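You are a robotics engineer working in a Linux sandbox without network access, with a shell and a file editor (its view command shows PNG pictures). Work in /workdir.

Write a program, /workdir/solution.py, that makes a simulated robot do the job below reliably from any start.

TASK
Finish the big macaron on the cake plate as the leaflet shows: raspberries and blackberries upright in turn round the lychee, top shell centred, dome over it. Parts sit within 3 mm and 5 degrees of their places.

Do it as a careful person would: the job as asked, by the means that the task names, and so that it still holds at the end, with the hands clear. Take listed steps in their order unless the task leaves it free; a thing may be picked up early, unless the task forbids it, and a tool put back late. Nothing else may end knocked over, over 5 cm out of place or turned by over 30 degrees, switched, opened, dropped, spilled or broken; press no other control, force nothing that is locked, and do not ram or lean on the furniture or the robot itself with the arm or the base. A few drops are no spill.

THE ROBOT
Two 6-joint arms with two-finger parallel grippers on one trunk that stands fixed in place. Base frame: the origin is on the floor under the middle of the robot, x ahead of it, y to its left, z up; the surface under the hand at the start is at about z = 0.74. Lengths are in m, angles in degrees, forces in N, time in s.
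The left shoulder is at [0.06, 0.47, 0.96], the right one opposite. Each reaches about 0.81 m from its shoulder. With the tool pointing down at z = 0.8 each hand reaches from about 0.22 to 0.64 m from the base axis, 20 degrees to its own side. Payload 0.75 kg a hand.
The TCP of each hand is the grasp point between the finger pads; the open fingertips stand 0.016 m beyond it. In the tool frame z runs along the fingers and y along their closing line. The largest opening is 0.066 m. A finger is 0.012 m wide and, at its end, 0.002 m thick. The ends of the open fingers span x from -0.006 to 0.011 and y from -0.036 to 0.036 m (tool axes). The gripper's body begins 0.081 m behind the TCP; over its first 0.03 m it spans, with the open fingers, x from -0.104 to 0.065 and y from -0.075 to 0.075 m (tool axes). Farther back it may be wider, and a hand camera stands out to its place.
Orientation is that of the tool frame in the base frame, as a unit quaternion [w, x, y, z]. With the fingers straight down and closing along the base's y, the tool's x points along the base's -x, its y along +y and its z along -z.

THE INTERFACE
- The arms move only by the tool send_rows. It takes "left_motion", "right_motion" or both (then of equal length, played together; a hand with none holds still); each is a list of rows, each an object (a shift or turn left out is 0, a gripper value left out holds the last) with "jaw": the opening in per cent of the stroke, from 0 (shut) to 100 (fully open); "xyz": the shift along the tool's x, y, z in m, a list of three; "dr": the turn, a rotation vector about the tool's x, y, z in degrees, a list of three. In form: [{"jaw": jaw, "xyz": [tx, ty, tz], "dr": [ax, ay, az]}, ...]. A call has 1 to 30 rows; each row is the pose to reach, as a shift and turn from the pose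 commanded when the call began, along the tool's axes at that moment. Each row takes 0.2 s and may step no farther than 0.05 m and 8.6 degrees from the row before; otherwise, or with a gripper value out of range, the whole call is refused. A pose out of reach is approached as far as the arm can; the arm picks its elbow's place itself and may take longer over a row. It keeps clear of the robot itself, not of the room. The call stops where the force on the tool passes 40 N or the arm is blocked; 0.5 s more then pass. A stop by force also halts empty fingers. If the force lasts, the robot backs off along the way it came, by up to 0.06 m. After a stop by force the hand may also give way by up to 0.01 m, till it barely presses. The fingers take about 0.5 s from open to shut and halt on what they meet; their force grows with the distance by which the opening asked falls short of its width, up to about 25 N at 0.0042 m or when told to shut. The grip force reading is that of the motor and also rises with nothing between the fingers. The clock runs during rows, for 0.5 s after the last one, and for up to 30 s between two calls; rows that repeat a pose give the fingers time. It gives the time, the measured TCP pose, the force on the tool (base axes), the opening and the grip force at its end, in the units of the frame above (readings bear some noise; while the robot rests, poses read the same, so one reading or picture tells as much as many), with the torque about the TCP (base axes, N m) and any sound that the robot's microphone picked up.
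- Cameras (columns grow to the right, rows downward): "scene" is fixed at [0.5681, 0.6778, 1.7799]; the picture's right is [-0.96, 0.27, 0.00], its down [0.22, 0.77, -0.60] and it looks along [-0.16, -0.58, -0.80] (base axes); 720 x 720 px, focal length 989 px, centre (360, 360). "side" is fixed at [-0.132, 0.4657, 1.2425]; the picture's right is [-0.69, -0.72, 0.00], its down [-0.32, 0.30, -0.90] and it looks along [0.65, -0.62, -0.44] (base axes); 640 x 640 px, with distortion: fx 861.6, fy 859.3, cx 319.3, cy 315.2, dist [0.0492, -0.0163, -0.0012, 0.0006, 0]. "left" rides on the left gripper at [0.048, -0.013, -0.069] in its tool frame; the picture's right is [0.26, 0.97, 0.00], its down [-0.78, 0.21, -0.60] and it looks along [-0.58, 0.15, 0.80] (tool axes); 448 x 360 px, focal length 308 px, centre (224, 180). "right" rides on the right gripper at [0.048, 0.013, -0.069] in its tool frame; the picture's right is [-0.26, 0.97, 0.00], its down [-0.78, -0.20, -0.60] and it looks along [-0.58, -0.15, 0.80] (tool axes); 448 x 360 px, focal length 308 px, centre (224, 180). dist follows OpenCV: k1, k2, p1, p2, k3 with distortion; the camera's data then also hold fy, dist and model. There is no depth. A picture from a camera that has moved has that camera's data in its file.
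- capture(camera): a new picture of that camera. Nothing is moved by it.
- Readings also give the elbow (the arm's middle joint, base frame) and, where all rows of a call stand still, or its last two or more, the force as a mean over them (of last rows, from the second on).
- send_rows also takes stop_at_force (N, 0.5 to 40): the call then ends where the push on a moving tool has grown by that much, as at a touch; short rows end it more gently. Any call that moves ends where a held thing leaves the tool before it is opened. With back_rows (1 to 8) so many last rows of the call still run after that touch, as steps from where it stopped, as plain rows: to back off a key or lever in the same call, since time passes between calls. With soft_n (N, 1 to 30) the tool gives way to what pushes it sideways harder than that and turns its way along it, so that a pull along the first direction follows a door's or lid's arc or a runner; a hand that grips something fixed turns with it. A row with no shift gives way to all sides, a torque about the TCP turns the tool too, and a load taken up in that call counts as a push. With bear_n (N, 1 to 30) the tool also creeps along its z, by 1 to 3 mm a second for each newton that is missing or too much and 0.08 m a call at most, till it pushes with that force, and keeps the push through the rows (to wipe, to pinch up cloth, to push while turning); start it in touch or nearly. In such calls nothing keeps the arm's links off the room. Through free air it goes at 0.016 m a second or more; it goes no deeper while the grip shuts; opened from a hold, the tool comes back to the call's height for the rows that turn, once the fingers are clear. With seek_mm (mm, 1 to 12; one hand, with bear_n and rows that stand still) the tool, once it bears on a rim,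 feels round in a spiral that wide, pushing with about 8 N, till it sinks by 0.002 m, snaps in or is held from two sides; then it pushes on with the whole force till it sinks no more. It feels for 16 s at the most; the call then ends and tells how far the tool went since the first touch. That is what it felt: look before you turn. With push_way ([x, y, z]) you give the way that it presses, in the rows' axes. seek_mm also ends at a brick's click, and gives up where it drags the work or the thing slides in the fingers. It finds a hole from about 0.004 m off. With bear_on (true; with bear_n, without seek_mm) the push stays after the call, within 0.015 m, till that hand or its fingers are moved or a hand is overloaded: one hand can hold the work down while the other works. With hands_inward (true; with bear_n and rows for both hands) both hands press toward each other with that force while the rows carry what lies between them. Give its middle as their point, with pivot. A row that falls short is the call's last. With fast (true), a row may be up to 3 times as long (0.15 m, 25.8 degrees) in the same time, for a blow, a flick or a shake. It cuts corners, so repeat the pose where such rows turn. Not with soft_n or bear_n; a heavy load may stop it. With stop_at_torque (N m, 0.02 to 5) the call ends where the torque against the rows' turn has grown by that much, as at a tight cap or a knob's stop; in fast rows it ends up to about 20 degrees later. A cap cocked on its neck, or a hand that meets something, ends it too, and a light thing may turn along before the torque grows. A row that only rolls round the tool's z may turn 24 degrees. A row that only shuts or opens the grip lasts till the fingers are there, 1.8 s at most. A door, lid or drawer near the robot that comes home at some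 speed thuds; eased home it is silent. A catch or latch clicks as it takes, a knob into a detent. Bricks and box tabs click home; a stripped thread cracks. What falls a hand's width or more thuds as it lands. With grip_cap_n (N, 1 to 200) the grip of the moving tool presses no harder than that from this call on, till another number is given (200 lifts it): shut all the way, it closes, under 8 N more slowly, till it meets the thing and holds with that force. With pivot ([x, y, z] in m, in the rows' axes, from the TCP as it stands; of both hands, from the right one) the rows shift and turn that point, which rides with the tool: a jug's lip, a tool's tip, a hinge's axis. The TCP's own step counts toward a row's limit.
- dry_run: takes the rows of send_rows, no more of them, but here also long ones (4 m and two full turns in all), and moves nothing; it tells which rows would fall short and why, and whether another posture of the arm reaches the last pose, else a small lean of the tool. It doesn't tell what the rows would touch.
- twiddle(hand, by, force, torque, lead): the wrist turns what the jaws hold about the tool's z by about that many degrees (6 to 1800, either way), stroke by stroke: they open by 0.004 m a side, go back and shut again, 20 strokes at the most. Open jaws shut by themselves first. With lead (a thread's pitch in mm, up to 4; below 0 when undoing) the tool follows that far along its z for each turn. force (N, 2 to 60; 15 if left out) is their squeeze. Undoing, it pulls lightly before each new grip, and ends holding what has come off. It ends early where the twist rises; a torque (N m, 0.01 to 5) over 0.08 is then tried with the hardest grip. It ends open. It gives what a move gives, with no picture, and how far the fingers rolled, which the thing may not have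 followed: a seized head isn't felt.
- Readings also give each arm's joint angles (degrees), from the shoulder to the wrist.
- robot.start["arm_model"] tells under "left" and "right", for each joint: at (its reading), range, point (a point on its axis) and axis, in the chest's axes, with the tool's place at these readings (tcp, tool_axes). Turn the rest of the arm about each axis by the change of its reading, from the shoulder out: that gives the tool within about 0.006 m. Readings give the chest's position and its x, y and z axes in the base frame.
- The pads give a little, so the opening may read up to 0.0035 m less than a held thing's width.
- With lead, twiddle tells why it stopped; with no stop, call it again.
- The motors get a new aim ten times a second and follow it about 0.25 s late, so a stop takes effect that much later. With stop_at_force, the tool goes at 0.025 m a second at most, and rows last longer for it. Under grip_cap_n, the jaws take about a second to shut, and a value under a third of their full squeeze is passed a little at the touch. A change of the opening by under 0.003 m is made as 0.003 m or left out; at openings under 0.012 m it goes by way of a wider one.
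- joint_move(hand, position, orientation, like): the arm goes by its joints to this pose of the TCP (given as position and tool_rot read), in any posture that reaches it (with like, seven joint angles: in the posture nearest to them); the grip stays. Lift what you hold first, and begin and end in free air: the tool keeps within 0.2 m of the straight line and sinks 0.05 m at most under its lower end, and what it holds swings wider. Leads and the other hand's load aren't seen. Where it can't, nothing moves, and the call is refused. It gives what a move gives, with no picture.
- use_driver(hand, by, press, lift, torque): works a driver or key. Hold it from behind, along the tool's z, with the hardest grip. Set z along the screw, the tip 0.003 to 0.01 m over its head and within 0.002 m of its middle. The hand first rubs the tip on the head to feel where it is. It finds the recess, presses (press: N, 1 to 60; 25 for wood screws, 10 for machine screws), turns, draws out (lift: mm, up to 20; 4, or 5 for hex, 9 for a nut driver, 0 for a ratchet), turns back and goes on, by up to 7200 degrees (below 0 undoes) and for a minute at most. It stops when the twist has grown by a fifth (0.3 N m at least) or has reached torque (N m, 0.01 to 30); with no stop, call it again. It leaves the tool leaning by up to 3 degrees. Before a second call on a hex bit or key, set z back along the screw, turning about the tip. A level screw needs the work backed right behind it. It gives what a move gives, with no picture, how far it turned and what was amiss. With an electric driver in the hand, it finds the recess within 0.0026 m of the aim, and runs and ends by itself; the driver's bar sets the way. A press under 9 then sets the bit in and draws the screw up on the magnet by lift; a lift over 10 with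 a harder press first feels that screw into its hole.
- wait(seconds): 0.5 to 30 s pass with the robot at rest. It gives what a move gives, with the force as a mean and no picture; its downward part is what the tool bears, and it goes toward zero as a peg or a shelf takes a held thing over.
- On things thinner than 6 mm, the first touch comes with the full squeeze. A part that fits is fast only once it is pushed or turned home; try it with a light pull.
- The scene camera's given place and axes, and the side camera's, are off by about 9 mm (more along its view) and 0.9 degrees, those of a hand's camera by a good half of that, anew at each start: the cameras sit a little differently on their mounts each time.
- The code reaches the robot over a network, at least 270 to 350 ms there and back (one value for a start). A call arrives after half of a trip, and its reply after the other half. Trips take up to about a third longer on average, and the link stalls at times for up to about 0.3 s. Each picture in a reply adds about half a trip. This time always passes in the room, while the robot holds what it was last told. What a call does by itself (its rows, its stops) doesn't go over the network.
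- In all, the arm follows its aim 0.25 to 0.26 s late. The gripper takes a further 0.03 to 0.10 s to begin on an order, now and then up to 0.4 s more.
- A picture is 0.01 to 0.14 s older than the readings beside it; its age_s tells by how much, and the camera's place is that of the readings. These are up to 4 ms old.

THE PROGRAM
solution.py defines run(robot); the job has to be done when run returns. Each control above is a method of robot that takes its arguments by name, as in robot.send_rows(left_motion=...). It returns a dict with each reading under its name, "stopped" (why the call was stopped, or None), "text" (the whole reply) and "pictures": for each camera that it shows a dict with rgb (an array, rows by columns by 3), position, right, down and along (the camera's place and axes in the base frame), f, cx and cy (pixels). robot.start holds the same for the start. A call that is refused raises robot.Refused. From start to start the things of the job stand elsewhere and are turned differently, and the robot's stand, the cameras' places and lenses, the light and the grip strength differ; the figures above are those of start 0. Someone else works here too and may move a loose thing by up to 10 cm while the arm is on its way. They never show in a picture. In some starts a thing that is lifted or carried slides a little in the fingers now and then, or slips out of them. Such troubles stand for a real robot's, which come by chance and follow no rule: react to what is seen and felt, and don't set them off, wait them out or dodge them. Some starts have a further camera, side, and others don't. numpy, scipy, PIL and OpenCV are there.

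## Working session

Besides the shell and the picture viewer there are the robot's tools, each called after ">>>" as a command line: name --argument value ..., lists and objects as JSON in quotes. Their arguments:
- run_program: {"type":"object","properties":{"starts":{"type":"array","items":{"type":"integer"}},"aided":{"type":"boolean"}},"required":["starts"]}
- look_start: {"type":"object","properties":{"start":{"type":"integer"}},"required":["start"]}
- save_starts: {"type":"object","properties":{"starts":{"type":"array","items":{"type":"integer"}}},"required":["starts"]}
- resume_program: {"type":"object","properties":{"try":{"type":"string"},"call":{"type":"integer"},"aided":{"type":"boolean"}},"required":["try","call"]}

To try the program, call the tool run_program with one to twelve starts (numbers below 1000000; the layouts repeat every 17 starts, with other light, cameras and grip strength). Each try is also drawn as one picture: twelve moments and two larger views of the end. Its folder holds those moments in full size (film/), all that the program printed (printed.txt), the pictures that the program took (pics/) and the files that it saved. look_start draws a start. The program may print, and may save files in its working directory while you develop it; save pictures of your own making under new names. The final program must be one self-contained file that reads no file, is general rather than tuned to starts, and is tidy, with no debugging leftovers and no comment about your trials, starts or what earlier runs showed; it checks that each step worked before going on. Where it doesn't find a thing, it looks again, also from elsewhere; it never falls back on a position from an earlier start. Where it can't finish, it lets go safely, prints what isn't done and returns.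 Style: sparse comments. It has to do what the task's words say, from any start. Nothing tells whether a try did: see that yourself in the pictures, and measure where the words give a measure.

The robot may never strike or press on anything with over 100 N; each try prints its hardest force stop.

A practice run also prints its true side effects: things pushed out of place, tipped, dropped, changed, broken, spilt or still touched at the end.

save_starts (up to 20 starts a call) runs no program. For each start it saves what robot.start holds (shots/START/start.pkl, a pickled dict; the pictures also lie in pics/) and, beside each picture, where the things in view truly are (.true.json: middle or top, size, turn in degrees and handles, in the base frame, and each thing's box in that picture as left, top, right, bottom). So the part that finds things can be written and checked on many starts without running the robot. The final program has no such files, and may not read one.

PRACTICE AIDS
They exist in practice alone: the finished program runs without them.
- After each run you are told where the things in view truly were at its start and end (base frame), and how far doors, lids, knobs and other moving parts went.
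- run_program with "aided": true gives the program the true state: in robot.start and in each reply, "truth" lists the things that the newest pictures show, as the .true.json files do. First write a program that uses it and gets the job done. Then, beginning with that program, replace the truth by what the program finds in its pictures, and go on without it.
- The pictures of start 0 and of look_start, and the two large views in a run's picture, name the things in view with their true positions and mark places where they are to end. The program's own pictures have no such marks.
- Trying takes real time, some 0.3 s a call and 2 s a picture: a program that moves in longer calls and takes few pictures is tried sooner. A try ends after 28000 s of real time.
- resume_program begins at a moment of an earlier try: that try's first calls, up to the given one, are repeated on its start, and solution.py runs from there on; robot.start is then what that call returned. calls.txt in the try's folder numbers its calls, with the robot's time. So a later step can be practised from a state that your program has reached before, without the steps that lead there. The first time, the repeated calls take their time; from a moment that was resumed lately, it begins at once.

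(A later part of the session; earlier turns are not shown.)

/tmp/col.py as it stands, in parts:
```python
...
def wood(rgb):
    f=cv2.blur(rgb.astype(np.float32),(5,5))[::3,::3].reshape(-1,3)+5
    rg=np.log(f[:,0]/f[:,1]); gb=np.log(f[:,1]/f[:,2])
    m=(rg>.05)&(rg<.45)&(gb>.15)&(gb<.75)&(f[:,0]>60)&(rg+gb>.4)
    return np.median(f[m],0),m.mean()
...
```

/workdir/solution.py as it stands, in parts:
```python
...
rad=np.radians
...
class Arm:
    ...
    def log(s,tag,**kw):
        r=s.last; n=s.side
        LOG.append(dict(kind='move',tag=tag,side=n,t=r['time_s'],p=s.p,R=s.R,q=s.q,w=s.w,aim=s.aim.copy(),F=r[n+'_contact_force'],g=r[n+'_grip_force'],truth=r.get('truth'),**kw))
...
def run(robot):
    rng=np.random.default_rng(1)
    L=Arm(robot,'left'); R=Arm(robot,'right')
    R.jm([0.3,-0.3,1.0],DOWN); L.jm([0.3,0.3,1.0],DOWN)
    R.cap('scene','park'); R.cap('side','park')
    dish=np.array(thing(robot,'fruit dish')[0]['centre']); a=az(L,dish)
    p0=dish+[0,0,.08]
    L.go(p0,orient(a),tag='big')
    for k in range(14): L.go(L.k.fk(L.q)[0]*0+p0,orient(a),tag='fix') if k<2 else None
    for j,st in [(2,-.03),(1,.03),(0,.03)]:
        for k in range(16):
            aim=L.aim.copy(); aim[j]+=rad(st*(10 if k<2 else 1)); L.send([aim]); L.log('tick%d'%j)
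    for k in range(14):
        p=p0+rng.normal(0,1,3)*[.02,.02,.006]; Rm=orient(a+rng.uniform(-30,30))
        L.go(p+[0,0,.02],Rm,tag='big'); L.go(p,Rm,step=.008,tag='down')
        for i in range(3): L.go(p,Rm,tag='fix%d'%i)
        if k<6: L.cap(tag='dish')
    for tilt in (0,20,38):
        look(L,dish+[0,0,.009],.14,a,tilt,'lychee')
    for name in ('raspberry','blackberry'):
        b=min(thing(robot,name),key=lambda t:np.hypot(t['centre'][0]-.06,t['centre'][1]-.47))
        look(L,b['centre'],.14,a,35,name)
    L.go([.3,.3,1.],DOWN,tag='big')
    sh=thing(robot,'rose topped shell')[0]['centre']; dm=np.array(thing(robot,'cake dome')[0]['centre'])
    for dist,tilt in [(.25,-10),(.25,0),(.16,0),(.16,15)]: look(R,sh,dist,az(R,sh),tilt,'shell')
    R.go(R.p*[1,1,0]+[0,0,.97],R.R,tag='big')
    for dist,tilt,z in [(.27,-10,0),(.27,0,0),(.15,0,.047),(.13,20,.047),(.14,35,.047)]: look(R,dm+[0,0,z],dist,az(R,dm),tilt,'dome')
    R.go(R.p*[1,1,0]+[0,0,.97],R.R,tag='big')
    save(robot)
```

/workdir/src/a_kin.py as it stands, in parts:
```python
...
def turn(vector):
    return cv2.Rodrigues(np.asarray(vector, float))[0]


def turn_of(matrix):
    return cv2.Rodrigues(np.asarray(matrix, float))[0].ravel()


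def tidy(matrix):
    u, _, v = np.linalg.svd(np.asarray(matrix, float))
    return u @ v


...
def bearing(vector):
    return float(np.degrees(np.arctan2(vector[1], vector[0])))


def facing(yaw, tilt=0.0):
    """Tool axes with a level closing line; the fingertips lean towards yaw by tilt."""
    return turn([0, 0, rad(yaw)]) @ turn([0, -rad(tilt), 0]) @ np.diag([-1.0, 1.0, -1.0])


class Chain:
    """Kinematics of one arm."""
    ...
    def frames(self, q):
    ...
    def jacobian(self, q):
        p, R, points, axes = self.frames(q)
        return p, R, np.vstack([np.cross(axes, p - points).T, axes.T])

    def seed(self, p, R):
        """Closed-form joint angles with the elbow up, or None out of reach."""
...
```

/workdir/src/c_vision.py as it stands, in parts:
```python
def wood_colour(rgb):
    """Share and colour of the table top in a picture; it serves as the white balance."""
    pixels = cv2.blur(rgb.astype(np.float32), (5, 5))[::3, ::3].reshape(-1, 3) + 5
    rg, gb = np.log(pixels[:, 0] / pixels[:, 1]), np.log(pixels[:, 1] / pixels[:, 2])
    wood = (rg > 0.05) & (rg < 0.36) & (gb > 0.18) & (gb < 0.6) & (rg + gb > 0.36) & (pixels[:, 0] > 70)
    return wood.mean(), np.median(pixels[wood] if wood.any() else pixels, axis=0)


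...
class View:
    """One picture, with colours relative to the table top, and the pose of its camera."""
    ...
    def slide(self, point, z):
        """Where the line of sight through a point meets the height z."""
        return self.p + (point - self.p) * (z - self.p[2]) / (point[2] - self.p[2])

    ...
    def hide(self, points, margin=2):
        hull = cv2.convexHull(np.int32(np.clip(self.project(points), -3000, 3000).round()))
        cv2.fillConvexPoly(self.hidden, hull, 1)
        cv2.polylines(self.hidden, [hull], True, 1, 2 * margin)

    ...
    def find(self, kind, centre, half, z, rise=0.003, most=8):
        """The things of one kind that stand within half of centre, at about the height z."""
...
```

View /tmp/m.png

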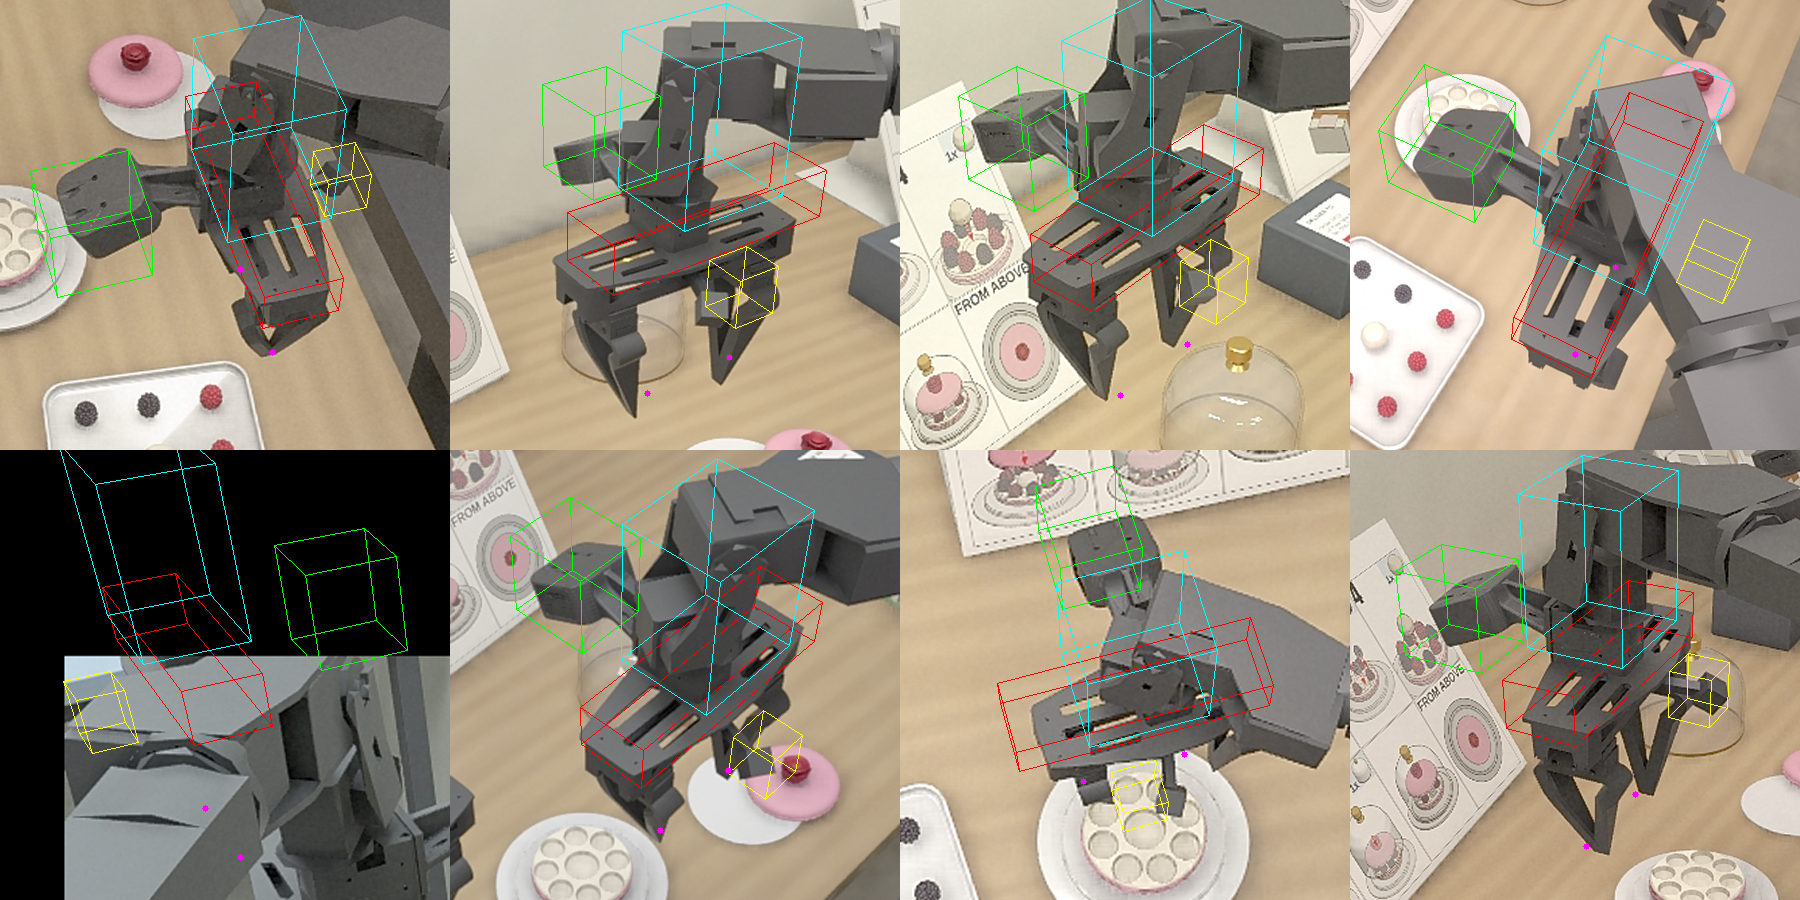

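```bash
cd /workdir; cat > src/d_arm.py <<'E'
STROKE = 0.066
PAD_X, TIP_Z = 0.0033, 0.0167
CAMERA_P = np.array([47.8, -12.6, -69.0]) * MM
CAMERA_R = tidy([[0.256, -0.77575, -0.57678], [0.96667, 0.2054, 0.15275], [0.0, -0.59667, 0.8025]])
# Silhouette lines of a finger in the tool frame (mm): start, direction, sampled stretch, outward side.
FINGER_LINES = [((-1.6, 0.05, 16.7), (9.9, 0, 0), (0.15, 0.85, 10), 1),
                ((-1.6, 0.05, 16.7), (-0.356, 0.098, -1), (2, 45, 24), -1),
                ((8.27, 1.86, 16.7), (0.203, 0.437, -1), (2, 35, 24), 1)]
MOUNT_SPREAD = np.array([4, 3, 5, 0.35, 0.35, 0.35])
JOINT_SPREAD = np.array([0.6, 0.7, 0.7, 1.5, 0.8, 3.0])


class Trouble(Exception):
    """A step did not work out."""


def patch(a, b, c, d, step):
    """Points over the four-sided face a-b-d-c, given in mm."""
    a, b, c, d = (np.array(corner, float) for corner in (a, b, c, d))
    u = np.linspace(0, 1, int(max(norm(b - a), norm(d - c)) / step) + 2)[:, None, None]
    v = np.linspace(0, 1, int(max(norm(c - a), norm(d - b)) / step) + 2)[:, None]
    return ((a + (b - a) * u) * (1 - v) + (c + (d - c) * u) * v).reshape(-1, 3) * MM


FINGER = np.vstack([patch((-2, 0, 16.7), (8.5, 0, 16.7), (-9, 1, -3), (12.5, 1, -3), 4),
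                    patch((-2, 2, 16.7), (8.5, 2, 16.7), (-9, 10, -3), (12.5, 10.5, -3), 4),
                    patch((-9, 10, -3), (12.5, 10.5, -3), (-27, 34, -60), (25, 34, -60), 16),
                    patch((-9, 1, -3), (12.5, 1, -3), (-27, 6, -60), (25, 6, -60), 22),
                    patch((25, 8, -60), (25, 30, -60), (66, 12, -78), (66, 30, -78), 16)])
BODY = np.vstack([patch((-25, -76, -76), (25, -76, -76), (-25, 76, -76), (25, 76, -76), 20),
                  patch((42, -20, -63), (42, 20, -63), (62, -20, -74), (62, 20, -74), 16),
                  patch((-40, -24, -84), (-40, 24, -84), (-104, -24, -98), (-104, 24, -98), 20),
                  patch((-128, -24, -120), (-128, 24, -120), (-118, -24, -150), (-118, 24, -150), 25)])


def hand_points(width):
    finger = FINGER + [0, width / 2, 0]
    return np.vstack([finger, finger * [1, -1, 1], BODY])


class Arm:
    """One arm with its camera. Poses and joint angles are the true ones, as far as they are calibrated."""

    def __init__(self, robot, side):
        self.robot, self.side = robot, side
        self.chain = Chain(robot.start, side)
        self.mirror = np.array([1, 1 if side == "left" else -1, 1])
        self.joint_error, self.mount, self.finger_mount, self.lift = np.zeros(6), np.zeros(6), np.zeros(6), 0.0
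        self.drag = np.zeros((2, 6))
        self.sightings = []
        self.wood = (0.0, None)
        self.grip_cap = None
        self.read(robot.start)
        self.aim = self.motors + self.lag(self.q, 0)

    def read(self, reply):
        w, x, y, z = reply[self.side + "_tool_rot"]
        self.angles = reply[self.side + "_joint angles"]
        q = rad(self.angles)[JOINTS]
        p, R, J = self.chain.jacobian(q)
        error = np.r_[reply[self.side + "_position"] - p, turn_of(Rotation.from_quat([x, y, z, w]).as_matrix() @ R.T)]
        weight = np.repeat([0.05 * MM, rad(0.07)], 3) ** -2.0
        self.motors = q + np.linalg.solve(J.T * weight @ J + np.eye(6) / rad(0.15) ** 2, J.T * weight @ error)
        self.width = reply[self.side + "_grip_width"]

    @property
    def q(self):
        return self.motors + self.joint_error

    def pose(self, q=None):
        p, R = self.chain.pose(self.q if q is None else q)
        return p + UP * self.lift, R

    def where(self, point):
        p, R = self.pose()
        return p + R @ point

    def joints_for(self, p, R, exact=True):
        """Joint angles for a tool pose, or None where the arm can't take it with room to spare."""
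        p = p - UP * self.lift
        q = self.chain.seed(p, R)
        if q is not None and exact:
            q = self.chain.solve(p, R, q)
        if q is None:
            return None
        motors, limits, spare = q - self.joint_error, self.chain.limits, 0.0 if exact else 1.0
        ok = (np.all(motors > limits[:, 0] + rad(6 + 2 * spare)) and np.all(motors < limits[:, 1] - rad(0.6 + 1.2 * spare))
              and motors[4] > rad(10 + 3 * spare) and abs(motors[3]) < rad(100))
        return q if ok else None

    def outline(self, q, width):
        """Points on the hand and under the forearm."""
        p, R, points, _ = self.chain.frames(q)
        forearm = np.linspace(points[4], points[2], 8) - UP * 0.045
        return np.vstack([hand_points(width) @ R.T + p, forearm]) + UP * self.lift

    def lag(self, q, way):
        """How far the command has to lead each joint that moves this way (-1, 0 or 1)."""
        p, R, points, _ = self.chain.frames(q)
        out = at(points[4] - points[1], 0)
        out /= norm(out)
        load = (0.5 * points[2] + points[4] + 0.65 * (p - 0.12 * R[:, 2]) - 2.15 * points[1]) @ out
        sag = rad([-0.05, 0.26 - 1.66 * load, -0.4, 0.0, 0.02, -0.07])
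        friction = rad([0.13, 0.26 + 0.6 * load, 0.4, 0.09, 0.21, 0.13])
        return sag + way * friction + (self.drag[0] * (1 - way) + self.drag[1] * (1 + way)) / 2

    def send(self, aims, width=None, **options):
        for first in range(0, len(aims), 30):
            p0, R0 = self.chain.pose(self.aim)
            rows = [{"xyz": (R0.T @ (p - p0)).tolist(), "dr": np.degrees(turn_of(R0.T @ R)).tolist()}
                    for p, R in map(self.chain.pose, aims[first:first + 30])]
            if width is not None:
                rows[0]["jaw"] = float(np.clip(100 * width / STROKE, 0, 100))
            reply = self.robot.send_rows(**{self.side + "_motion": rows}, **options)
            self.read(reply)
            self.aim = aims[first:first + 30][-1]
            if reply["stopped"] or "short by" in reply["text"]:
                self.aim = self.motors + self.lag(self.q, 0)
                raise Trouble(f"the {self.side} arm stopped: {reply['stopped'] or 'out of reach'}")

    def swing(self, p, R):
        """Goes to a pose in free air by the robot's own joint move, which also sets the commanded pose."""
        x, y, z, w = Rotation.from_matrix(R).as_quat().tolist()
        q = self.chain.solve(p, R, self.chain.seed(p, R))
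        like = np.degrees(np.insert(q, 2, 0)).tolist()
        self.read(self.robot.joint_move(hand=self.side, position=p.tolist(), orientation=[w, x, y, z], like=like))
        self.aim = q

    def follow(self, goals, pace=1.0, width=None, joints=True):
        """Runs through joint goals, easing in and out, with the joints' sag and friction made up for."""
        start = self.q
        path = [start]
        for goal in goals:
            (p0, R0), (p1, R1), origin = self.pose(path[-1]), self.pose(goal), path[-1]
            size = max(norm(p1 - p0) / 0.024, norm(turn_of(R1 @ R0.T)) / rad(4.4), np.abs(goal - origin).max() / rad(6))
            shares = np.linspace(0, 1, int(np.ceil(size / pace + 1e-6)) + 1)[1:]
            path += [origin + (goal - origin) * u * u * (3 - 2 * u) for u in shares]
        way, aims = np.zeros(6), []
        for before, after in zip(path, path[1:]):
            moving = (np.abs(after - before) > rad(0.02)) & joints
            previous, way = way, np.where(moving, np.sign(after - before), way)
            if (way != previous)[:3].any():
                aims.append(before + self.lag(before, way))
            aims.append(after + self.lag(after, way))
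        rest = path[-1] + self.lag(path[-1], 0)
        self.send([aim - self.joint_error for aim in aims + [aims[-1], aims[-1], rest]], width)
        short = np.clip(path[-1] - self.q, -rad(0.6), rad(0.6))
        self.drag += 0.5 * short * np.array([way < 0, way > 0])

    def solve(self, p, R):
        q = self.joints_for(p, R)
        if q is None:
            raise Trouble(f"the {self.side} arm can't reach {np.round(p, 3)}")
        return q

    def bring(self, point, target, R, across=0.6 * MM, height=0.8 * MM, pace=0.4):
        """Brings a point of the tool to a target close by; the wrist alone takes up the last bit."""
        for attempt in range(7):
            miss = target - self.where(point)
            askew = norm(turn_of(self.pose()[1] @ R.T))
            if norm(miss[:2]) < across and abs(miss[2]) < height and askew < rad(2):
                return True
            p, _, J = self.chain.jacobian(self.q)
            wrist = (J[:3] + np.cross(J[3:].T, self.pose()[1] @ point).T)[:, 3:5]
            trim = np.linalg.solve(wrist[:2].T @ wrist[:2] + 0.02 ** 2 * np.eye(2), wrist[:2].T @ miss[:2])
            left = miss - wrist @ trim
            if attempt and askew + norm(trim) < rad(1.8) and abs(left[2]) < height and norm(left[:2]) < across / 2:
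                self.follow([self.q + np.r_[0, 0, 0, trim, 0]], joints=np.arange(6) > 2)
            else:
                self.follow([self.solve(target - R @ point, R)], pace)
        return norm(target - self.where(point)) < 2 * max(across, height)

    def set_jaws(self, width, force=None):
        options = {} if force is None else {"grip_cap_n": force}
        self.send([self.aim] * 2, width, **options)

    def camera_on_tool(self, mount):
        flip = np.diag(self.mirror)
        return (CAMERA_P * self.mirror + mount[:3] * MM,
                flip @ CAMERA_R @ np.diag(self.mirror[[1, 0, 2]]) @ turn(rad(mount[3:])))

    def place_camera(self, view):
        (p, R), (offset, axes) = self.pose(view.motors + self.joint_error), self.camera_on_tool(self.mount)
        view.p, view.R = p + R @ offset, R @ axes

    def look(self):
        picture = self.robot.capture(camera=self.side)["pictures"][self.side]
        self.wood = max(self.wood, wood_colour(picture["rgb"]), key=lambda wood: wood[0] + (wood[1] is not None))
        view = View(picture, self.wood[1])
        view.motors, view.width = self.motors, self.width
        self.place_camera(view)
        p, R = self.pose()
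        corners = np.array([np.add(start, np.multiply(way, t)) for start, way, _, _ in FINGER_LINES[1:] for t in (0, 66)])
        for side in (-1, 1):
            view.hide((corners * MM + [0, self.width / 2, 0]) * [1, side, 1] @ R.T + p)
        return view

    def calibrate_mount(self, views):
        """Finds where the camera sits on the hand from the fingers' silhouettes."""
        def pixels(view, points, mount):
            offset, axes = self.camera_on_tool(mount)
            return view.pixels((points - offset) @ axes)

        lines = []
        for view in views:
            view.hidden[:] = 0
            for side in (-1, 1):
                for start, way, stretch, outward in FINGER_LINES:
                    points = (np.add(start, np.outer(np.linspace(*stretch), way)) * MM + [0, view.width / 2, 0])
                    lines.append((view, points * [1, side, 1], np.multiply(way, [MM, side * MM, MM]), side * outward))
        mount = self.finger_mount
        for span in (30, 20, 12, 6, 3, 2):
            marks = []
            for view, points, way, outward in lines:
                uv = pixels(view, points, mount)
                along = pixels(view, points + 0.05 * way, mount) - uv
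                normals = along[:, ::-1] * [outward, -outward] / norm(along, axis=1)[:, None]
                edges, found, _ = view.edges("finger", uv, normals, span, 0.12)
                marks.append((view, points[found], edges[found], normals[found]))

            def misses(x):
                return np.concatenate([((pixels(view, points, x) - edges) * normals).sum(1)
                                       for view, points, edges, normals in marks] + [0.5 * x / MOUNT_SPREAD])

            result = least_squares(misses, mount, loss="cauchy", f_scale=max(0.4, span / 5), max_nfev=10)
            mount = result.x
        self.finger_mount = self.mount = mount
        return np.sum(np.abs(result.fun) < 0.7) > 55 * len(views)

    def note(self, view, landmark, point, z, depth_share):
        """Keeps the sighting of a fixed point of known height z for the calibration."""
        local = (point - view.p) @ view.R
        sight = np.outer(local, local) / (local @ local)
        across = 0.25 * MM + 0.001 * norm(local)
        weight = (np.eye(3) - sight) / across + sight / (across + depth_share * norm(local))
        self.sightings.append((landmark, tuple(view.motors), local, weight, z))

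    def calibrate_joints(self):
        """Fits the joints' zero errors so that every landmark stays put and at its height."""
        landmarks, postures, local, weight, z = zip(*self.sightings)
        index = np.unique(landmarks, return_inverse=True)[1]
        postures, posture = np.unique(postures, axis=0, return_inverse=True)
        local, weight, z = np.array(local), np.array(weight), np.array(z)

        def adopt(x):
            self.joint_error, self.lift = rad(x[:6]), x[6] * MM
            self.mount = self.finger_mount + x[7:]

        def misses(x):
            adopt(x)
            offset, axes = self.camera_on_tool(self.mount)
            p, R = (np.array(part)[posture] for part in zip(*[self.pose(q + self.joint_error) for q in postures]))
            points = p + np.einsum("nij,nj->ni", R, offset + local @ axes.T) - np.outer(z, UP)
            W = weight @ (R @ axes).transpose(0, 2, 1)
            info = (W.transpose(0, 2, 1) @ W)[:, :2]
            A, b = np.zeros((index.max() + 1, 2, 2)), np.zeros((index.max() + 1, 2, 1))
            np.add.at(A, index, info[..., :2])
            np.add.at(b, index, info @ points[..., None])
            points[:, :2] -= np.linalg.solve(A, b)[index, :, 0]
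            return np.r_[(W @ points[..., None]).ravel(), x / np.r_[JOINT_SPREAD, 1.5, 0.3, 0.3, 0.4, 0.15, 0.15, 0.15]]

        x = np.r_[np.degrees(self.joint_error), self.lift / MM, self.mount - self.finger_mount]
        result = least_squares(misses, x, loss="soft_l1", f_scale=1.5, diff_step=None, max_nfev=25)
        adopt(result.x)
        return float(np.median(np.abs(result.fun)))


E
cat > dev/dbg.py <<'E'

# ---- development wrapper
import pickle, traceback
np.set_printoptions(precision=4, suppress=True, linewidth=200)
class Tap:
    def __init__(s, robot):
        s.r = robot; s.start = robot.start; s.Refused = robot.Refused; s.log = []; s.truth = robot.start.get('truth'); s.t = 0
    def __getattr__(s, name):
        f = getattr(s.r, name)
        def call(**kw):
            try: r = f(**kw)
            except s.Refused as e:
                s.log.append((name, kw, ('refused', str(e)))); raise
            r2 = dict(r)
            if r.get('pictures'):
                r2['pictures'] = {k: dict(p, rgb=cv2.imencode('.png', p['rgb'])[1]) for k, p in r['pictures'].items()}
            s.log.append((name, kw, r2))
            if r.get('truth'): s.truth = r['truth']
            s.t = r.get('time_s', s.t)
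            return r
        return call
MOVES = []
_follow = Arm.follow
def follow(self, goals, *a, **k):
    q0 = self.q; d0 = self.drag.copy(); _follow(self, goals, *a, **k)
    MOVES.append(dict(side=self.side, q0=q0, goals=goals, q=self.q, drag=d0, drag1=self.drag.copy(), miss=self.pose(goals[-1])[0] - self.pose()[0], n=len(self.robot.log)))
Arm.follow = follow
_run = run
def run(robot):
    global TAP
    TAP = tap = Tap(robot)
    try: _run(tap)
    except Exception: print(traceback.format_exc())
    print('calls', len(tap.log), 'pics', sum(l[0] == 'capture' for l in tap.log), 'time', tap.t)
    if not getattr(robot, 'replay', False): pickle.dump(dict(start=robot.start, log=tap.log, moves=MOVES), open('log.pkl', 'wb'))
E
cat > dev/x1.py <<'E'
def truth_near(robot, name, p):
    T=[t for t in robot.truth if name in t['name']]
    return min(T,key=lambda t:gap(t['centre'],p)) if T else None
def run(robot):
    L,Rr=Arm(robot,'left'),Arm(robot,'right')
    Rr.swing(np.array([.25,-.35,1.0]),facing(20)); L.swing(np.array([.3,.3,1.0]),facing(-30))
    T=robot.start['truth']; dish=np.array([t for t in T if t['name']=='fruit dish'][0]['centre']); arm=L
    az=bearing(dish-arm.chain.shoulder)
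    views=[]
    def stand(target,yaw,tilt,back):
        R=facing(yaw,tilt); return arm.solve(target-R@[.012,0,back],R)
    arm.follow([stand(dish,az,10,.14)]); views.append(arm.look()); arm.set_jaws(.04); views.append(arm.look()); arm.set_jaws(.066)
    print('mount',arm.calibrate_mount(views),arm.mount)
    marks=[]
    for yaw,tilt,back in [(0,10,.14),(35,0,.10),(-35,0,.10),(0,25,.09),(0,0,.07)]:
        arm.follow([stand(dish,az+yaw,tilt,back)]); v=arm.look(); n=0
        for kind in (RASPBERRY,BLACKBERRY):
            for m in v.find(kind,dish,.1,DISH_FLOOR,rise=.01):
                if m.seen<.8 or m.support<.8: continue
                p=v.slide(m.p+UP*.01,DISH_FLOOR+.01)
                k=[i for i,(kk,pp) in enumerate(marks) if gap(pp,p)<.025]
                if not k: marks.append((kind,p)); k=[len(marks)-1]
                arm.note(v,k[0],m.p+UP*.01,DISH_FLOOR+.01,.025); n+=1
        print(n,'cal',arm.calibrate_joints(),np.degrees(arm.joint_error),arm.lift,arm.mount-arm.finger_mount)
    marks.sort(key=lambda m:gap(m[1],arm.chain.shoulder))
    tests=[(0,.0065,4,0),(0,.009,4,0),(0,.004,4,.003),(15,.0065,4,0),(25,.0065,4,0),(35,.0065,4,0),(25,.0065,3,.003),(0,.0065,2,.006)]
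    for (kind,p),(tilt,low,force,drop) in zip(marks,tests):
        p=at(p,DISH_FLOOR); R=facing(bearing(p-arm.chain.shoulder),tilt)
        tip=low+.005*np.sin(rad(tilt)); grip=np.array([PAD_X,0,TIP_Z-.003]); h=tip+.003*np.cos(rad(tilt))
        arm.follow([arm.solve(p+UP*(h+.025)-R@grip,R)],width=.036)
        v=arm.look(); m=v.find(kind,p,.02,DISH_FLOOR)[0]; p=at(v.slide(m.p+UP*.01,DISH_FLOOR+.01),DISH_FLOOR)
        t0=truth_near(robot,'berry',p)
        n=len(robot.log); ok=arm.bring(grip,p+UP*h,R); print('TEST',kind.name,tilt,low,force,drop,'dz',(m.p[2]-DISH_FLOOR)*1e3,'bring',ok,len(robot.log)-n,(arm.where(grip)-p-UP*h)*1e3)
        v=arm.look(); m=v.fit(kind.outlines,p); print(' at grasp',(m.p-p)*1e3,m.seen,m.support)
        arm.set_jaws(0,force); print(' width',arm.width,robot.log[-1][2]['left_grip_force'])
        v=arm.look(); m=v.fit(kind.outlines,p); print(' closed',(m.p-p)*1e3,m.seen,m.support,truth_near(robot,'berry',p)['tilt'])
        pp,RR=arm.pose(); held=RR.T@(m.p-pp); hR=RR.T
        arm.follow([arm.solve(p+UP*.04-R@held,R)])
        v=arm.look(); m=v.fit(kind.outlines,arm.where(held),arm.pose()[1]@hR); t=truth_near(robot,'berry',p)
        print(' lifted',arm.width,(m.p-arm.where(held))*1e3,m.seen,m.support,t['tilt'],t['foot_top_z'],arm.where(held)[2])
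        n=len(robot.log); ok=arm.bring(held,p+UP*drop,R); print(' down',ok,len(robot.log)-n,(arm.where(held)-p)*1e3)
        arm.set_jaws(arm.width+.008); print(' open',arm.width)
        arm.follow([arm.solve(p+UP*(h+.03)-R@grip,R)])
        v=arm.look(); m=v.fit(kind.outlines,p); t=truth_near(robot,'berry',p); print(' after',(m.p-p)*1e3,m.support,t['tilt'],np.subtract(t['centre'],t0['centre']))
    arm.follow([stand(dish,az,10,.14)])
E
cat > mk.sh <<'E'
#!/bin/bash
cd /workdir; cat src/[a-z]_*.py "$@" > solution.py; python3 -m py_compile solution.py
E
chmod +x mk.sh; ./mk.sh dev/x1.py dev/dbg.py
```

```text
(no output)
```

>>> run_program --starts '[0,4]' --aided true

```text
start 0: the program ran to its end; ended at 166 s after 100 calls; force stops 0; side effects: none; picture: runs/006_start0/film.png
truly, at the start (base frame, m): cake plate middle [0.491, -0.088, 0.757], turned -110.0 degrees; raspberry middle [0.369, 0.203, 0.754], turned -97.0 degrees; blackberry middle [0.407, 0.096, 0.754], turned -47.0 degrees; raspberry middle [0.363, 0.153, 0.754], turned 3.0 degrees; blackberry middle [0.47, 0.19, 0.754], turned 53.0 degrees; raspberry middle [0.356, 0.102, 0.754], turned 103.0 degrees; blackberry middle [0.464, 0.14, 0.754], turned 153.0 degrees; raspberry middle [0.42, 0.197, 0.754], turned -157.0 degrees; blackberry middle [0.457, 0.089, 0.754], turned -107.0 degrees; peeled lychee middle [0.413, 0.146, 0.753], turned -97.0 degrees; rose topped shell middle [0.315, -0.266, 0.76], turned 172.0 degrees; cake dome middle [0.506, -0.333, 0.798], turned 84.0 degrees; fruit dish middle [0.413, 0.146, 0.745], turned -97.0 degrees; shell saucer middle [0.301, -0.237, 0.742], turned -91.0 degrees; leaflet middle [0.724, -0.082, 0.873], turned -93.0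 degrees
truly, at the end (base frame, m): cake plate middle [0.491, -0.088, 0.757], turned -110.0 degrees; raspberry middle [0.369, 0.203, 0.754], turned -97.0 degrees; blackberry middle [0.406, 0.096, 0.754], turned -48.0 degrees; raspberry middle [0.363, 0.153, 0.754], turned 3.0 degrees; blackberry middle [0.47, 0.19, 0.754], turned 53.0 degrees; raspberry middle [0.356, 0.102, 0.754], turned 103.0 degrees; blackberry middle [0.464, 0.14, 0.754], turned 153.0 degrees; raspberry middle [0.419, 0.196, 0.754], turned -158.0 degrees; blackberry middle [0.457, 0.088, 0.754], turned -108.0 degrees; peeled lychee middle [0.413, 0.146, 0.753], turned -97.0 degrees; rose topped shell middle [0.315, -0.266, 0.76], turned 172.0 degrees; cake dome middle [0.506, -0.333, 0.798], turned 84.0 degrees; fruit dish middle [0.413, 0.146, 0.745], turned -97.0 degrees; shell saucer middle [0.301, -0.237, 0.742], turned -91.0 degrees; green macaron box middle [0.325, -0.605, 0.762], turned -2.0 degrees; leaflet middle [0.724, -0.082, 0.873], turned -93.0 degrees
6  0.017 ]
4 cal 0.15051256132133176 [ 0.      0.0239  0.1899 -2.6046 -0.2915  0.2675] 5.8553840365461504e-05 [ 0.0482  0.126  -0.0894 -0.0496  0.076   0.0198]
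TEST raspberry 0 0.0065 4 0 dz 0.2864441315433286 bring True 2 [ 0.2693 -0.114  -0.2074]
 at grasp [-0.0055  0.3405 -0.    ] 1.0 0.8958333333333334
 width 0.0182 3.0
 closed [ 0.2617  0.4135 -0.    ] 0.8333333333333334 0.8 0
 lifted 0.0182 [-0.0585 -0.0157 -0.    ] 0.8541666666666666 0.8048780487804879 0 [0.783, 0.804] 0.7826609139063173
 down True 2 [-0.5272 -0.1803  0.3474]
 open 0.0262
 after [ 0.4897 -0.7562  0.    ] 0.9791666666666666 0 [-0.001 -0.001  0.   ]
TEST blackberry 0 0.009 4 0 dz -0.8421040283029813 bring True 7 [-0.3602 -0.421   0.6861]
 at grasp [-0.1518  0.1557 -0.    ] 1.0 0.6875
 width 0.0182 2.8
 closed [-0.1609 -0.1514 -0.    ] 0.8958333333333334 0.6976744186046512 0
 lifted 0.0182 [-0.0353  0.0357 -0.    ] 0.8958333333333334 0.7441860465116279 0 [0.784, 0.806] 0.7842334346800567
 down True 6 [0.2779 0.0986 0.4959]
 open 0.0262
 after [ 0.0546 -0.3861 -0.    ] 0.8333333333333334 0 [0. 0. 0.]
TEST blackberry 0 0.004 4 0.003 dz -0.03774540691903194 bring True 2 [ 0.0406 -0.4175 -0.2844]
 at grasp [ 0.6201 -0.6185 -0.    ] 1.0 0.875
 width 0.0185 2.4
 closed [ 0.4099 -0.1707 -0.    ] 0.7708333333333334 0.8648648648648649 0
 lifted 0.0185 [-0.0492  0.0497 -0.    ] 0.7708333333333334 0.972972972972973 0 [0.783, 0.805] 0.7838587437441421
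 down True 3 [-0.5846 -0.1347  3.1282]
 open 0.0262
 after [-0.5788  0.1487 -0.    ] 0.8541666666666666 0 [-0.001  0.     0.   ]
TEST blackberry 15 0.0065 4 0 dz -0.8944607096973423 bring True 3 [0.2255 0.1254 0.6525]
 at grasp [ 0.051   0.0401 -0.    ] 1.0 0.8125
 width 0.0175 4.9
 closed [ 0.0013 -0.0503 -0.    ] 0.75 0.6944444444444444 0
 lifted 0.0175 [ 0.135   0.0225 -0.    ] 0.7916666666666666 0.7894736842105263 0 [0.784, 0.805] 0.7835300493695396
 down True 1 [ 0.1492 -0.0776  0.0417]
 open 0.0255
 after [ 0.5194 -0.002  -0.    ] 0.9375 0 [0. 0. 0.]
TEST blackberry 25 0.0065 4 0 dz -0.34625111219288573 bring True 2 [ 0.1388 -0.0375  0.0558]
 at grasp [-0.3296  0.1005 -0.    ] 1.0 0.875
 width 0.0178 5.5
 closed [-0.1343 -0.0813 -0.    ] 0.7708333333333334 0.7297297297297297 0
 lifted 0.0178 [-0.007  -0.0633 -0.    ] 0.7708333333333334 0.7837837837837838 0 [0.784, 0.805] 0.783245029895885
 down True 4 [-0.2099 -0.4902  0.4113]
 open 0.0255
 after [-0.227  -0.5847 -0.    ] 0.8958333333333334 0 [ 0.    -0.001  0.   ]
calls 100 pics 32 time 165.7

start 4: the program ran to its end; ended at 162 s after 97 calls; force stops 0; side effects: none; picture: runs/006_start4/film.png
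truly, at the start (base frame, m): cake plate middle [0.373, 0.001, 0.757], turned -82.0 degrees; raspberry middle [0.312, 0.261, 0.754], turned -86.0 degrees; blackberry middle [0.371, 0.164, 0.754], turned -36.0 degrees; raspberry middle [0.316, 0.211, 0.754], turned 14.0 degrees; blackberry middle [0.414, 0.269, 0.754], turned 64.0 degrees; raspberry middle [0.32, 0.16, 0.754], turned 114.0 degrees; blackberry middle [0.418, 0.218, 0.754], turned 164.0 degrees; raspberry middle [0.363, 0.265, 0.754], turned -146.0 degrees; blackberry middle [0.422, 0.168, 0.754], turned -96.0 degrees; peeled lychee middle [0.367, 0.214, 0.753], turned -86.0 degrees; rose topped shell middle [0.31, -0.206, 0.76], turned 0.0 degrees; cake dome middle [0.492, -0.268, 0.798], turned -146.0 degrees; fruit dish middle [0.367, 0.214, 0.745], turned -86.0 degrees; shell saucer middle [0.323, -0.25, 0.742], turned -95.0 degrees; leaflet middle [0.727, -0.136, 0.873], turned -91.0 degrees
truly, at the end (base frame, m): cake plate middle [0.373, 0.001, 0.757], turned -82.0 degrees; raspberry middle [0.312, 0.261, 0.754], turned -86.0 degrees; blackberry middle [0.371, 0.164, 0.754], turned -36.0 degrees; raspberry middle [0.316, 0.211, 0.754], turned 14.0 degrees; blackberry middle [0.415, 0.269, 0.754], turned 65.0 degrees; raspberry middle [0.32, 0.159, 0.754], turned 115.0 degrees; blackberry middle [0.418, 0.218, 0.754], turned 164.0 degrees; raspberry middle [0.363, 0.266, 0.754], turned -146.0 degrees; blackberry middle [0.422, 0.168, 0.754], turned -96.0 degrees; peeled lychee middle [0.367, 0.214, 0.753], turned -86.0 degrees; rose topped shell middle [0.31, -0.206, 0.76], turned 0.0 degrees; cake dome middle [0.492, -0.268, 0.798], turned -146.0 degrees; fruit dish middle [0.367,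 0.214, 0.745], turned -86.0 degrees; shell saucer middle [0.323, -0.25, 0.742], turned -95.0 degrees; green macaron box middle [0.325, -0.555, 0.762], turned -2.0 degrees; address label middle [0.505, -0.6, 0.815], turned -90.0 degrees
9858639602302 bring True 7 [ 0.231  -0.4654  0.3458]
 at grasp [0.0098 0.0063 0.    ] 1.0 0.9166666666666666
 width 0.018 3.4
 closed [ 0.6177  0.3114 -0.    ] 0.7291666666666666 0.9714285714285714 0
 lifted 0.018 [-0.0258 -0.0181 -0.    ] 0.7291666666666666 0.9428571428571428 0 [0.786, 0.807] 0.7859931571672453
 down True 4 [0.2042 0.3981 0.0916]
 open 0.0258
 after [-0.0002 -0.1037  0.    ] 0.9166666666666666 0 [0.    0.001 0.   ]
TEST blackberry 0 0.009 4 0 dz 0.1257179152824861 bring True 3 [ 0.2383 -0.5116  0.515 ]
 at grasp [0.2933 0.1222 0.    ] 1.0 0.75
 width 0.018 3.6
 closed [-1.0205 -0.3693 -0.    ] 0.7916666666666666 0.6842105263157895 0
 lifted 0.018 [-0.1299 -0.0282 -0.    ] 0.7916666666666666 0.7631578947368421 1 [0.785, 0.806] 0.7849807355334633
 down True 2 [ 0.5011 -0.075   0.1891]
 open 0.0261
 after [ 0.5106 -0.1378  0.    ] 0.8125 0 [0.001 0.    0.   ]
TEST raspberry 0 0.004 4 0.003 dz 1.8005744268220214 bring True 7 [ 0.1857 -0.9817  0.5194]
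 at grasp [0.2131 0.0437 0.    ] 1.0 0.9375
 width 0.0177 2.5
 closed [-0.1032 -0.2233  0.    ] 0.6875 0.9090909090909091 0
 lifted 0.0177 [-0.0483  0.0235  0.    ] 0.6875 0.9090909090909091 0 [0.784, 0.805] 0.7835892601540131
 down True 7 [ 0.112  -0.8109  2.7975]
 open 0.0258
 after [ 0.0219 -0.8646  0.    ] 1.0 0 [ 0.    -0.001  0.   ]
TEST blackberry 15 0.0065 4 0 dz 0.6678789934149165 bring True 3 [-0.5395  0.154  -0.6184]
 at grasp [-0.1555  0.0367  0.    ] 1.0 0.8958333333333334
 width 0.018 3.4
 closed [ 0.0424 -0.2139  0.    ] 0.75 0.7777777777777778 0
 lifted 0.018 [0.043  0.0105 0.    ] 0.75 0.9166666666666666 0 [0.783, 0.804] 0.7824764427355041
 down True 5 [ 0.2    -0.2537 -0.093 ]
 open 0.0258
 after [ 0.1834 -0.1942  0.    ] 0.9583333333333334 0 [0. 0. 0.]
Traceback (most recent call last):
  File "solution.py", line 677, in run
    try: _run(tap)
         ~~~~^^^^^
  File "solution.py", line 633, in run
    n=len(robot.log); ok=arm.bring(grip,p+UP*h,R); print('TEST',kind.name,tilt,low,force,drop,'dz',(m.p[2]-DISH_FLOOR)*1e3,'bring',ok,len(robot.log)-n,(arm.where(grip)-p-UP*h)*1e3)
                         ~~~~~~~~~^^^^^^^^^^^^^^^
  File "solution.py", line 503, in bring
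    self.follow([self.solve(target - R @ point, R)], pace)
                 ~~~~~~~~~~^^^^^^^^^^^^^^^^^^^^^^^
  File "solution.py", line 486, in solve
    raise Trouble(f"the {self.side} arm can't reach {np.round(p, 3)}")
<run_path>.Trouble: the left arm can't reach [0.37  0.166 0.769]

calls 97 pics 28 time 161.2
```

```bash
cd /workdir; head -8 runs/006_start0/printed.txt; cat > /tmp/t3.py <<'E'
import pickle,time,json,glob
for f in ('a_kin','b_things','c_vision','d_arm'): exec(open(f'/workdir/src/{f}.py').read())
np.set_printoptions(precision=3,suppress=True,linewidth=200)
class Rb: pass
print(len(hand_points(.03)))
for s in range(17):
    rb=Rb(); rb.start=pickle.load(open(f'/workdir/shots/{s}/start.pkl','rb'))
    T=list({(t['name'],tuple(t['centre'])):t for f in glob.glob(f'/workdir/shots/{s}/pics/*.true.json') for t in json.load(open(f))['things']}.values())
    g=lambda n:[t for t in T if n in t['name']]
    lf=g('leaflet')[0]; n=turn([0,0,rad(lf['yaw']+90)])[:,0]; e=np.array(lf['centre'])-n*.0965; dm=np.array(g('dome')[0]['centre'])
    def cl(P):
        d=np.maximum(((e-P)@n+.506*(P[:,2]-.74))*.892,np.maximum(P[:,2]-1.005,np.abs((P-e)@np.cross(UP,n))-.21)).min()
        r=norm(P[:,:2]-dm[:2],axis=1); dd=np.minimum(np.hypot(np.maximum(r-.02,0),np.maximum(P[:,2]-.787,0))-.046,np.hypot(np.maximum(r-.012,0),np.maximum(P[:,2]-.856,0))).min()
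        return d,dd
    A={k:Arm(rb,k) for k in('left','right')}; line=f'{s}:'
    for name,side,z in [('berry','left',.768),('plate','right',.795),('rose','right',.775),('dome','right',.86)]:
        out=[]
        for t in g(name):
            p=at(t['centre'],z); a=A[side]; az=bearing(p-a.chain.shoulder)
            if name=='plate': p=p+turn([0,0,rad(az)])[:,0]*.032
            for tilt in range(0,55,2):
                q=a.joints_for(p,facing(az,tilt),False)
                if q is not None: out.append((*cl(a.outline(q,.036)),tilt,np.degrees(q[4]))); break
        out=np.array(out); line+=f'  {name} '+('leaf %3.0f dome %3.0f tilt %2d |'%(out[:,0].min()*1e3,out[:,1].min()*1e3,out[:,2].max()) if len(out) else 'NONE')
    print(line)
E
python3 /tmp/t3.py
```

```text
mount True [-2.6638  0.3783  4.3078  0.2937  0.1251 -0.3638]
4 cal 0.03547721649797903 [-0.     -0.0957 -0.0644 -0.2832 -0.0172 -0.2173] 5.002282064192545e-05 [-0.0003  0.     -0.0035 -0.0016  0.002   0.0022]
3 cal 0.10397974772114046 [-0.      0.0224 -0.2054 -0.7854 -0.2444 -0.9356] 3.5794408919792757e-06 [ 0.013   0.0272  0.0116 -0.0029  0.0267  0.015 ]
3 cal 0.11496263984129353 [-0.     -0.0224 -0.0885 -1.1631 -0.1193 -1.8384] 2.2090517532020182e-05 [0.0445 0.0752 0.0024 0.0172 0.0435 0.0158]
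5 cal 0.1614907681532364 [-0.      0.0312  0.1915 -2.603  -0.2606  0.0315] 4.974115238455357e-05 [ 0.0306  0.1049 -0.083  -0.0472  0.0616  0.017 ]
4 cal 0.15051256132133176 [ 0.      0.0239  0.1899 -2.6046 -0.2915  0.2675] 5.8553840365461504e-05 [ 0.0482  0.126  -0.0894 -0.0496  0.076   0.0198]
TEST raspberry 0 0.0065 4 0 dz 0.2864441315433286 bring True 2 [ 0.2693 -0.114  -0.2074]
 at grasp [-0.0055  0.3405 -0.    ] 1.0 0.8958333333333334
389
0:  berry leaf 111 dome 268 tilt  0 |  plate leaf  93 dome 137 tilt  4 |  rose leaf 240 dome  78 tilt  0 |  dome leaf  90 dome   6 tilt  0 |Traceback (most recent call last):
  File "/tmp/t3.py", line 10, in <module>
    lf=g('leaflet')[0]; n=turn([0,0,rad(lf['yaw']+90)])[:,0]; e=np.array(lf['centre'])-n*.0965; dm=np.array(g('dome')[0]['centre'])
       ~~~~~~~~~~~~^^^
IndexError: list index out of range
```

```bash
cd /workdir; sed -i "s/    lf=g('leaflet')\[0\]; /    lf=(g('leaflet') or [dict(yaw=-90,centre=[2,0,0])])[0]; /" /tmp/t3.py; python3 /tmp/t3.py
```

```text
389
0:  berry leaf 111 dome 268 tilt  0 |  plate leaf  93 dome 137 tilt  4 |  rose leaf 240 dome  78 tilt  0 |  dome leaf  90 dome   6 tilt  0 |
1:  berry leaf 1207 dome 254 tilt  0 |  plate leaf 1271 dome 162 tilt  4 |  rose leaf 1422 dome 206 tilt  0 |  dome leaf 1215 dome   6 tilt  0 |
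2:  berry leaf 1184 dome 301 tilt  8 |  plate leaf 1300 dome 248 tilt  0 |  rose leaf 1263 dome 108 tilt  0 |  dome leaf 1115 dome   6 tilt 14 |
3:  berry leaf  19 dome 266 tilt  8 |  plate leaf 246 dome 242 tilt  0 |  rose leaf  67 dome  95 tilt  0 |  dome leaf 127 dome   6 tilt  0 |
4:  berry leaf 155 dome 279 tilt  0 |  plate leaf 206 dome 186 tilt  0 |  rose leaf 262 dome  67 tilt  0 |  dome leaf 118 dome   6 tilt  0 |
5:  berry leaf  52 dome 238 tilt 16 |  plate leaf 176 dome 136 tilt  0 |  rose leaf 191 dome  45 tilt  0 |  dome leaf  87 dome   6 tilt  0 |
6:  berry leaf 1145 dome 332 tilt  8 |  plate leaf 1183 dome 155 tilt 16 |  rose leaf 1367 dome 142 tilt  0 |  dome leaf 1166 dome   6 tilt  0 |
7:  berry leaf  69 dome 210 tilt 10 |  plate leaf 131 dome 124 tilt  0 |  rose leaf 253 dome  64 tilt  0 |  dome leaf 124 dome   6 tilt  0 |
8:  berry leaf 1198 dome 193 tilt 22 |  plate leaf 1232 dome 102 tilt  0 |  rose leaf 1403 dome  88 tilt  0 |  dome leaf 1244 dome   6 tilt  0 |
9:  berry leaf  68 dome 291 tilt  0 |  plate leaf 177 dome 215 tilt  0 |  rose leaf 222 dome  41 tilt  0 |  dome leaf 138 dome   6 tilt  0 |
10:  berry leaf 1273 dome 230 tilt  0 |  plate leaf 1293 dome 137 tilt  0 |  rose leaf 1345 dome  64 tilt  0 |  dome leaf 1208 dome   6 tilt  0 |
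11:  berry leaf 1232 dome 222 tilt  0 |  plate leaf 1288 dome 135 tilt  0 |  rose leaf 1318 dome  82 tilt  0 |  dome leaf 1184 dome   6 tilt  0 |
12:  berry leaf 1134 dome 269 tilt  4 |  plate leaf 1242 dome 123 tilt 16 |  rose leaf 1107 dome  34 tilt 44 |  dome leaf 1181 dome   6 tilt  0 |
13:  berry leaf 1168 dome 215 tilt 10 |  plate leaf 1262 dome 165 tilt  0 |  rose leaf 1299 dome 106 tilt  0 |  dome leaf 1133 dome   6 tilt  4 |
14:  berry leaf 1194 dome 331 tilt  0 |  plate leaf 1310 dome 209 tilt 18 |  rose leaf 1317 dome  69 tilt  0 |  dome leaf 1188 dome   6 tilt  0 |
15:  berry leaf 1238 dome 244 tilt  0 |  plate leaf 1172 dome 111 tilt  6 |  rose leaf 1322 dome  61 tilt  0 |  dome leaf 1205 dome   6 tilt  0 |
16:  berry leaf 119 dome 258 tilt  0 |  plate leaf 113 dome 162 tilt  8 |  rose leaf 321 dome 140 tilt  0 |  dome leaf 244 dome   6 tilt  0 |
```

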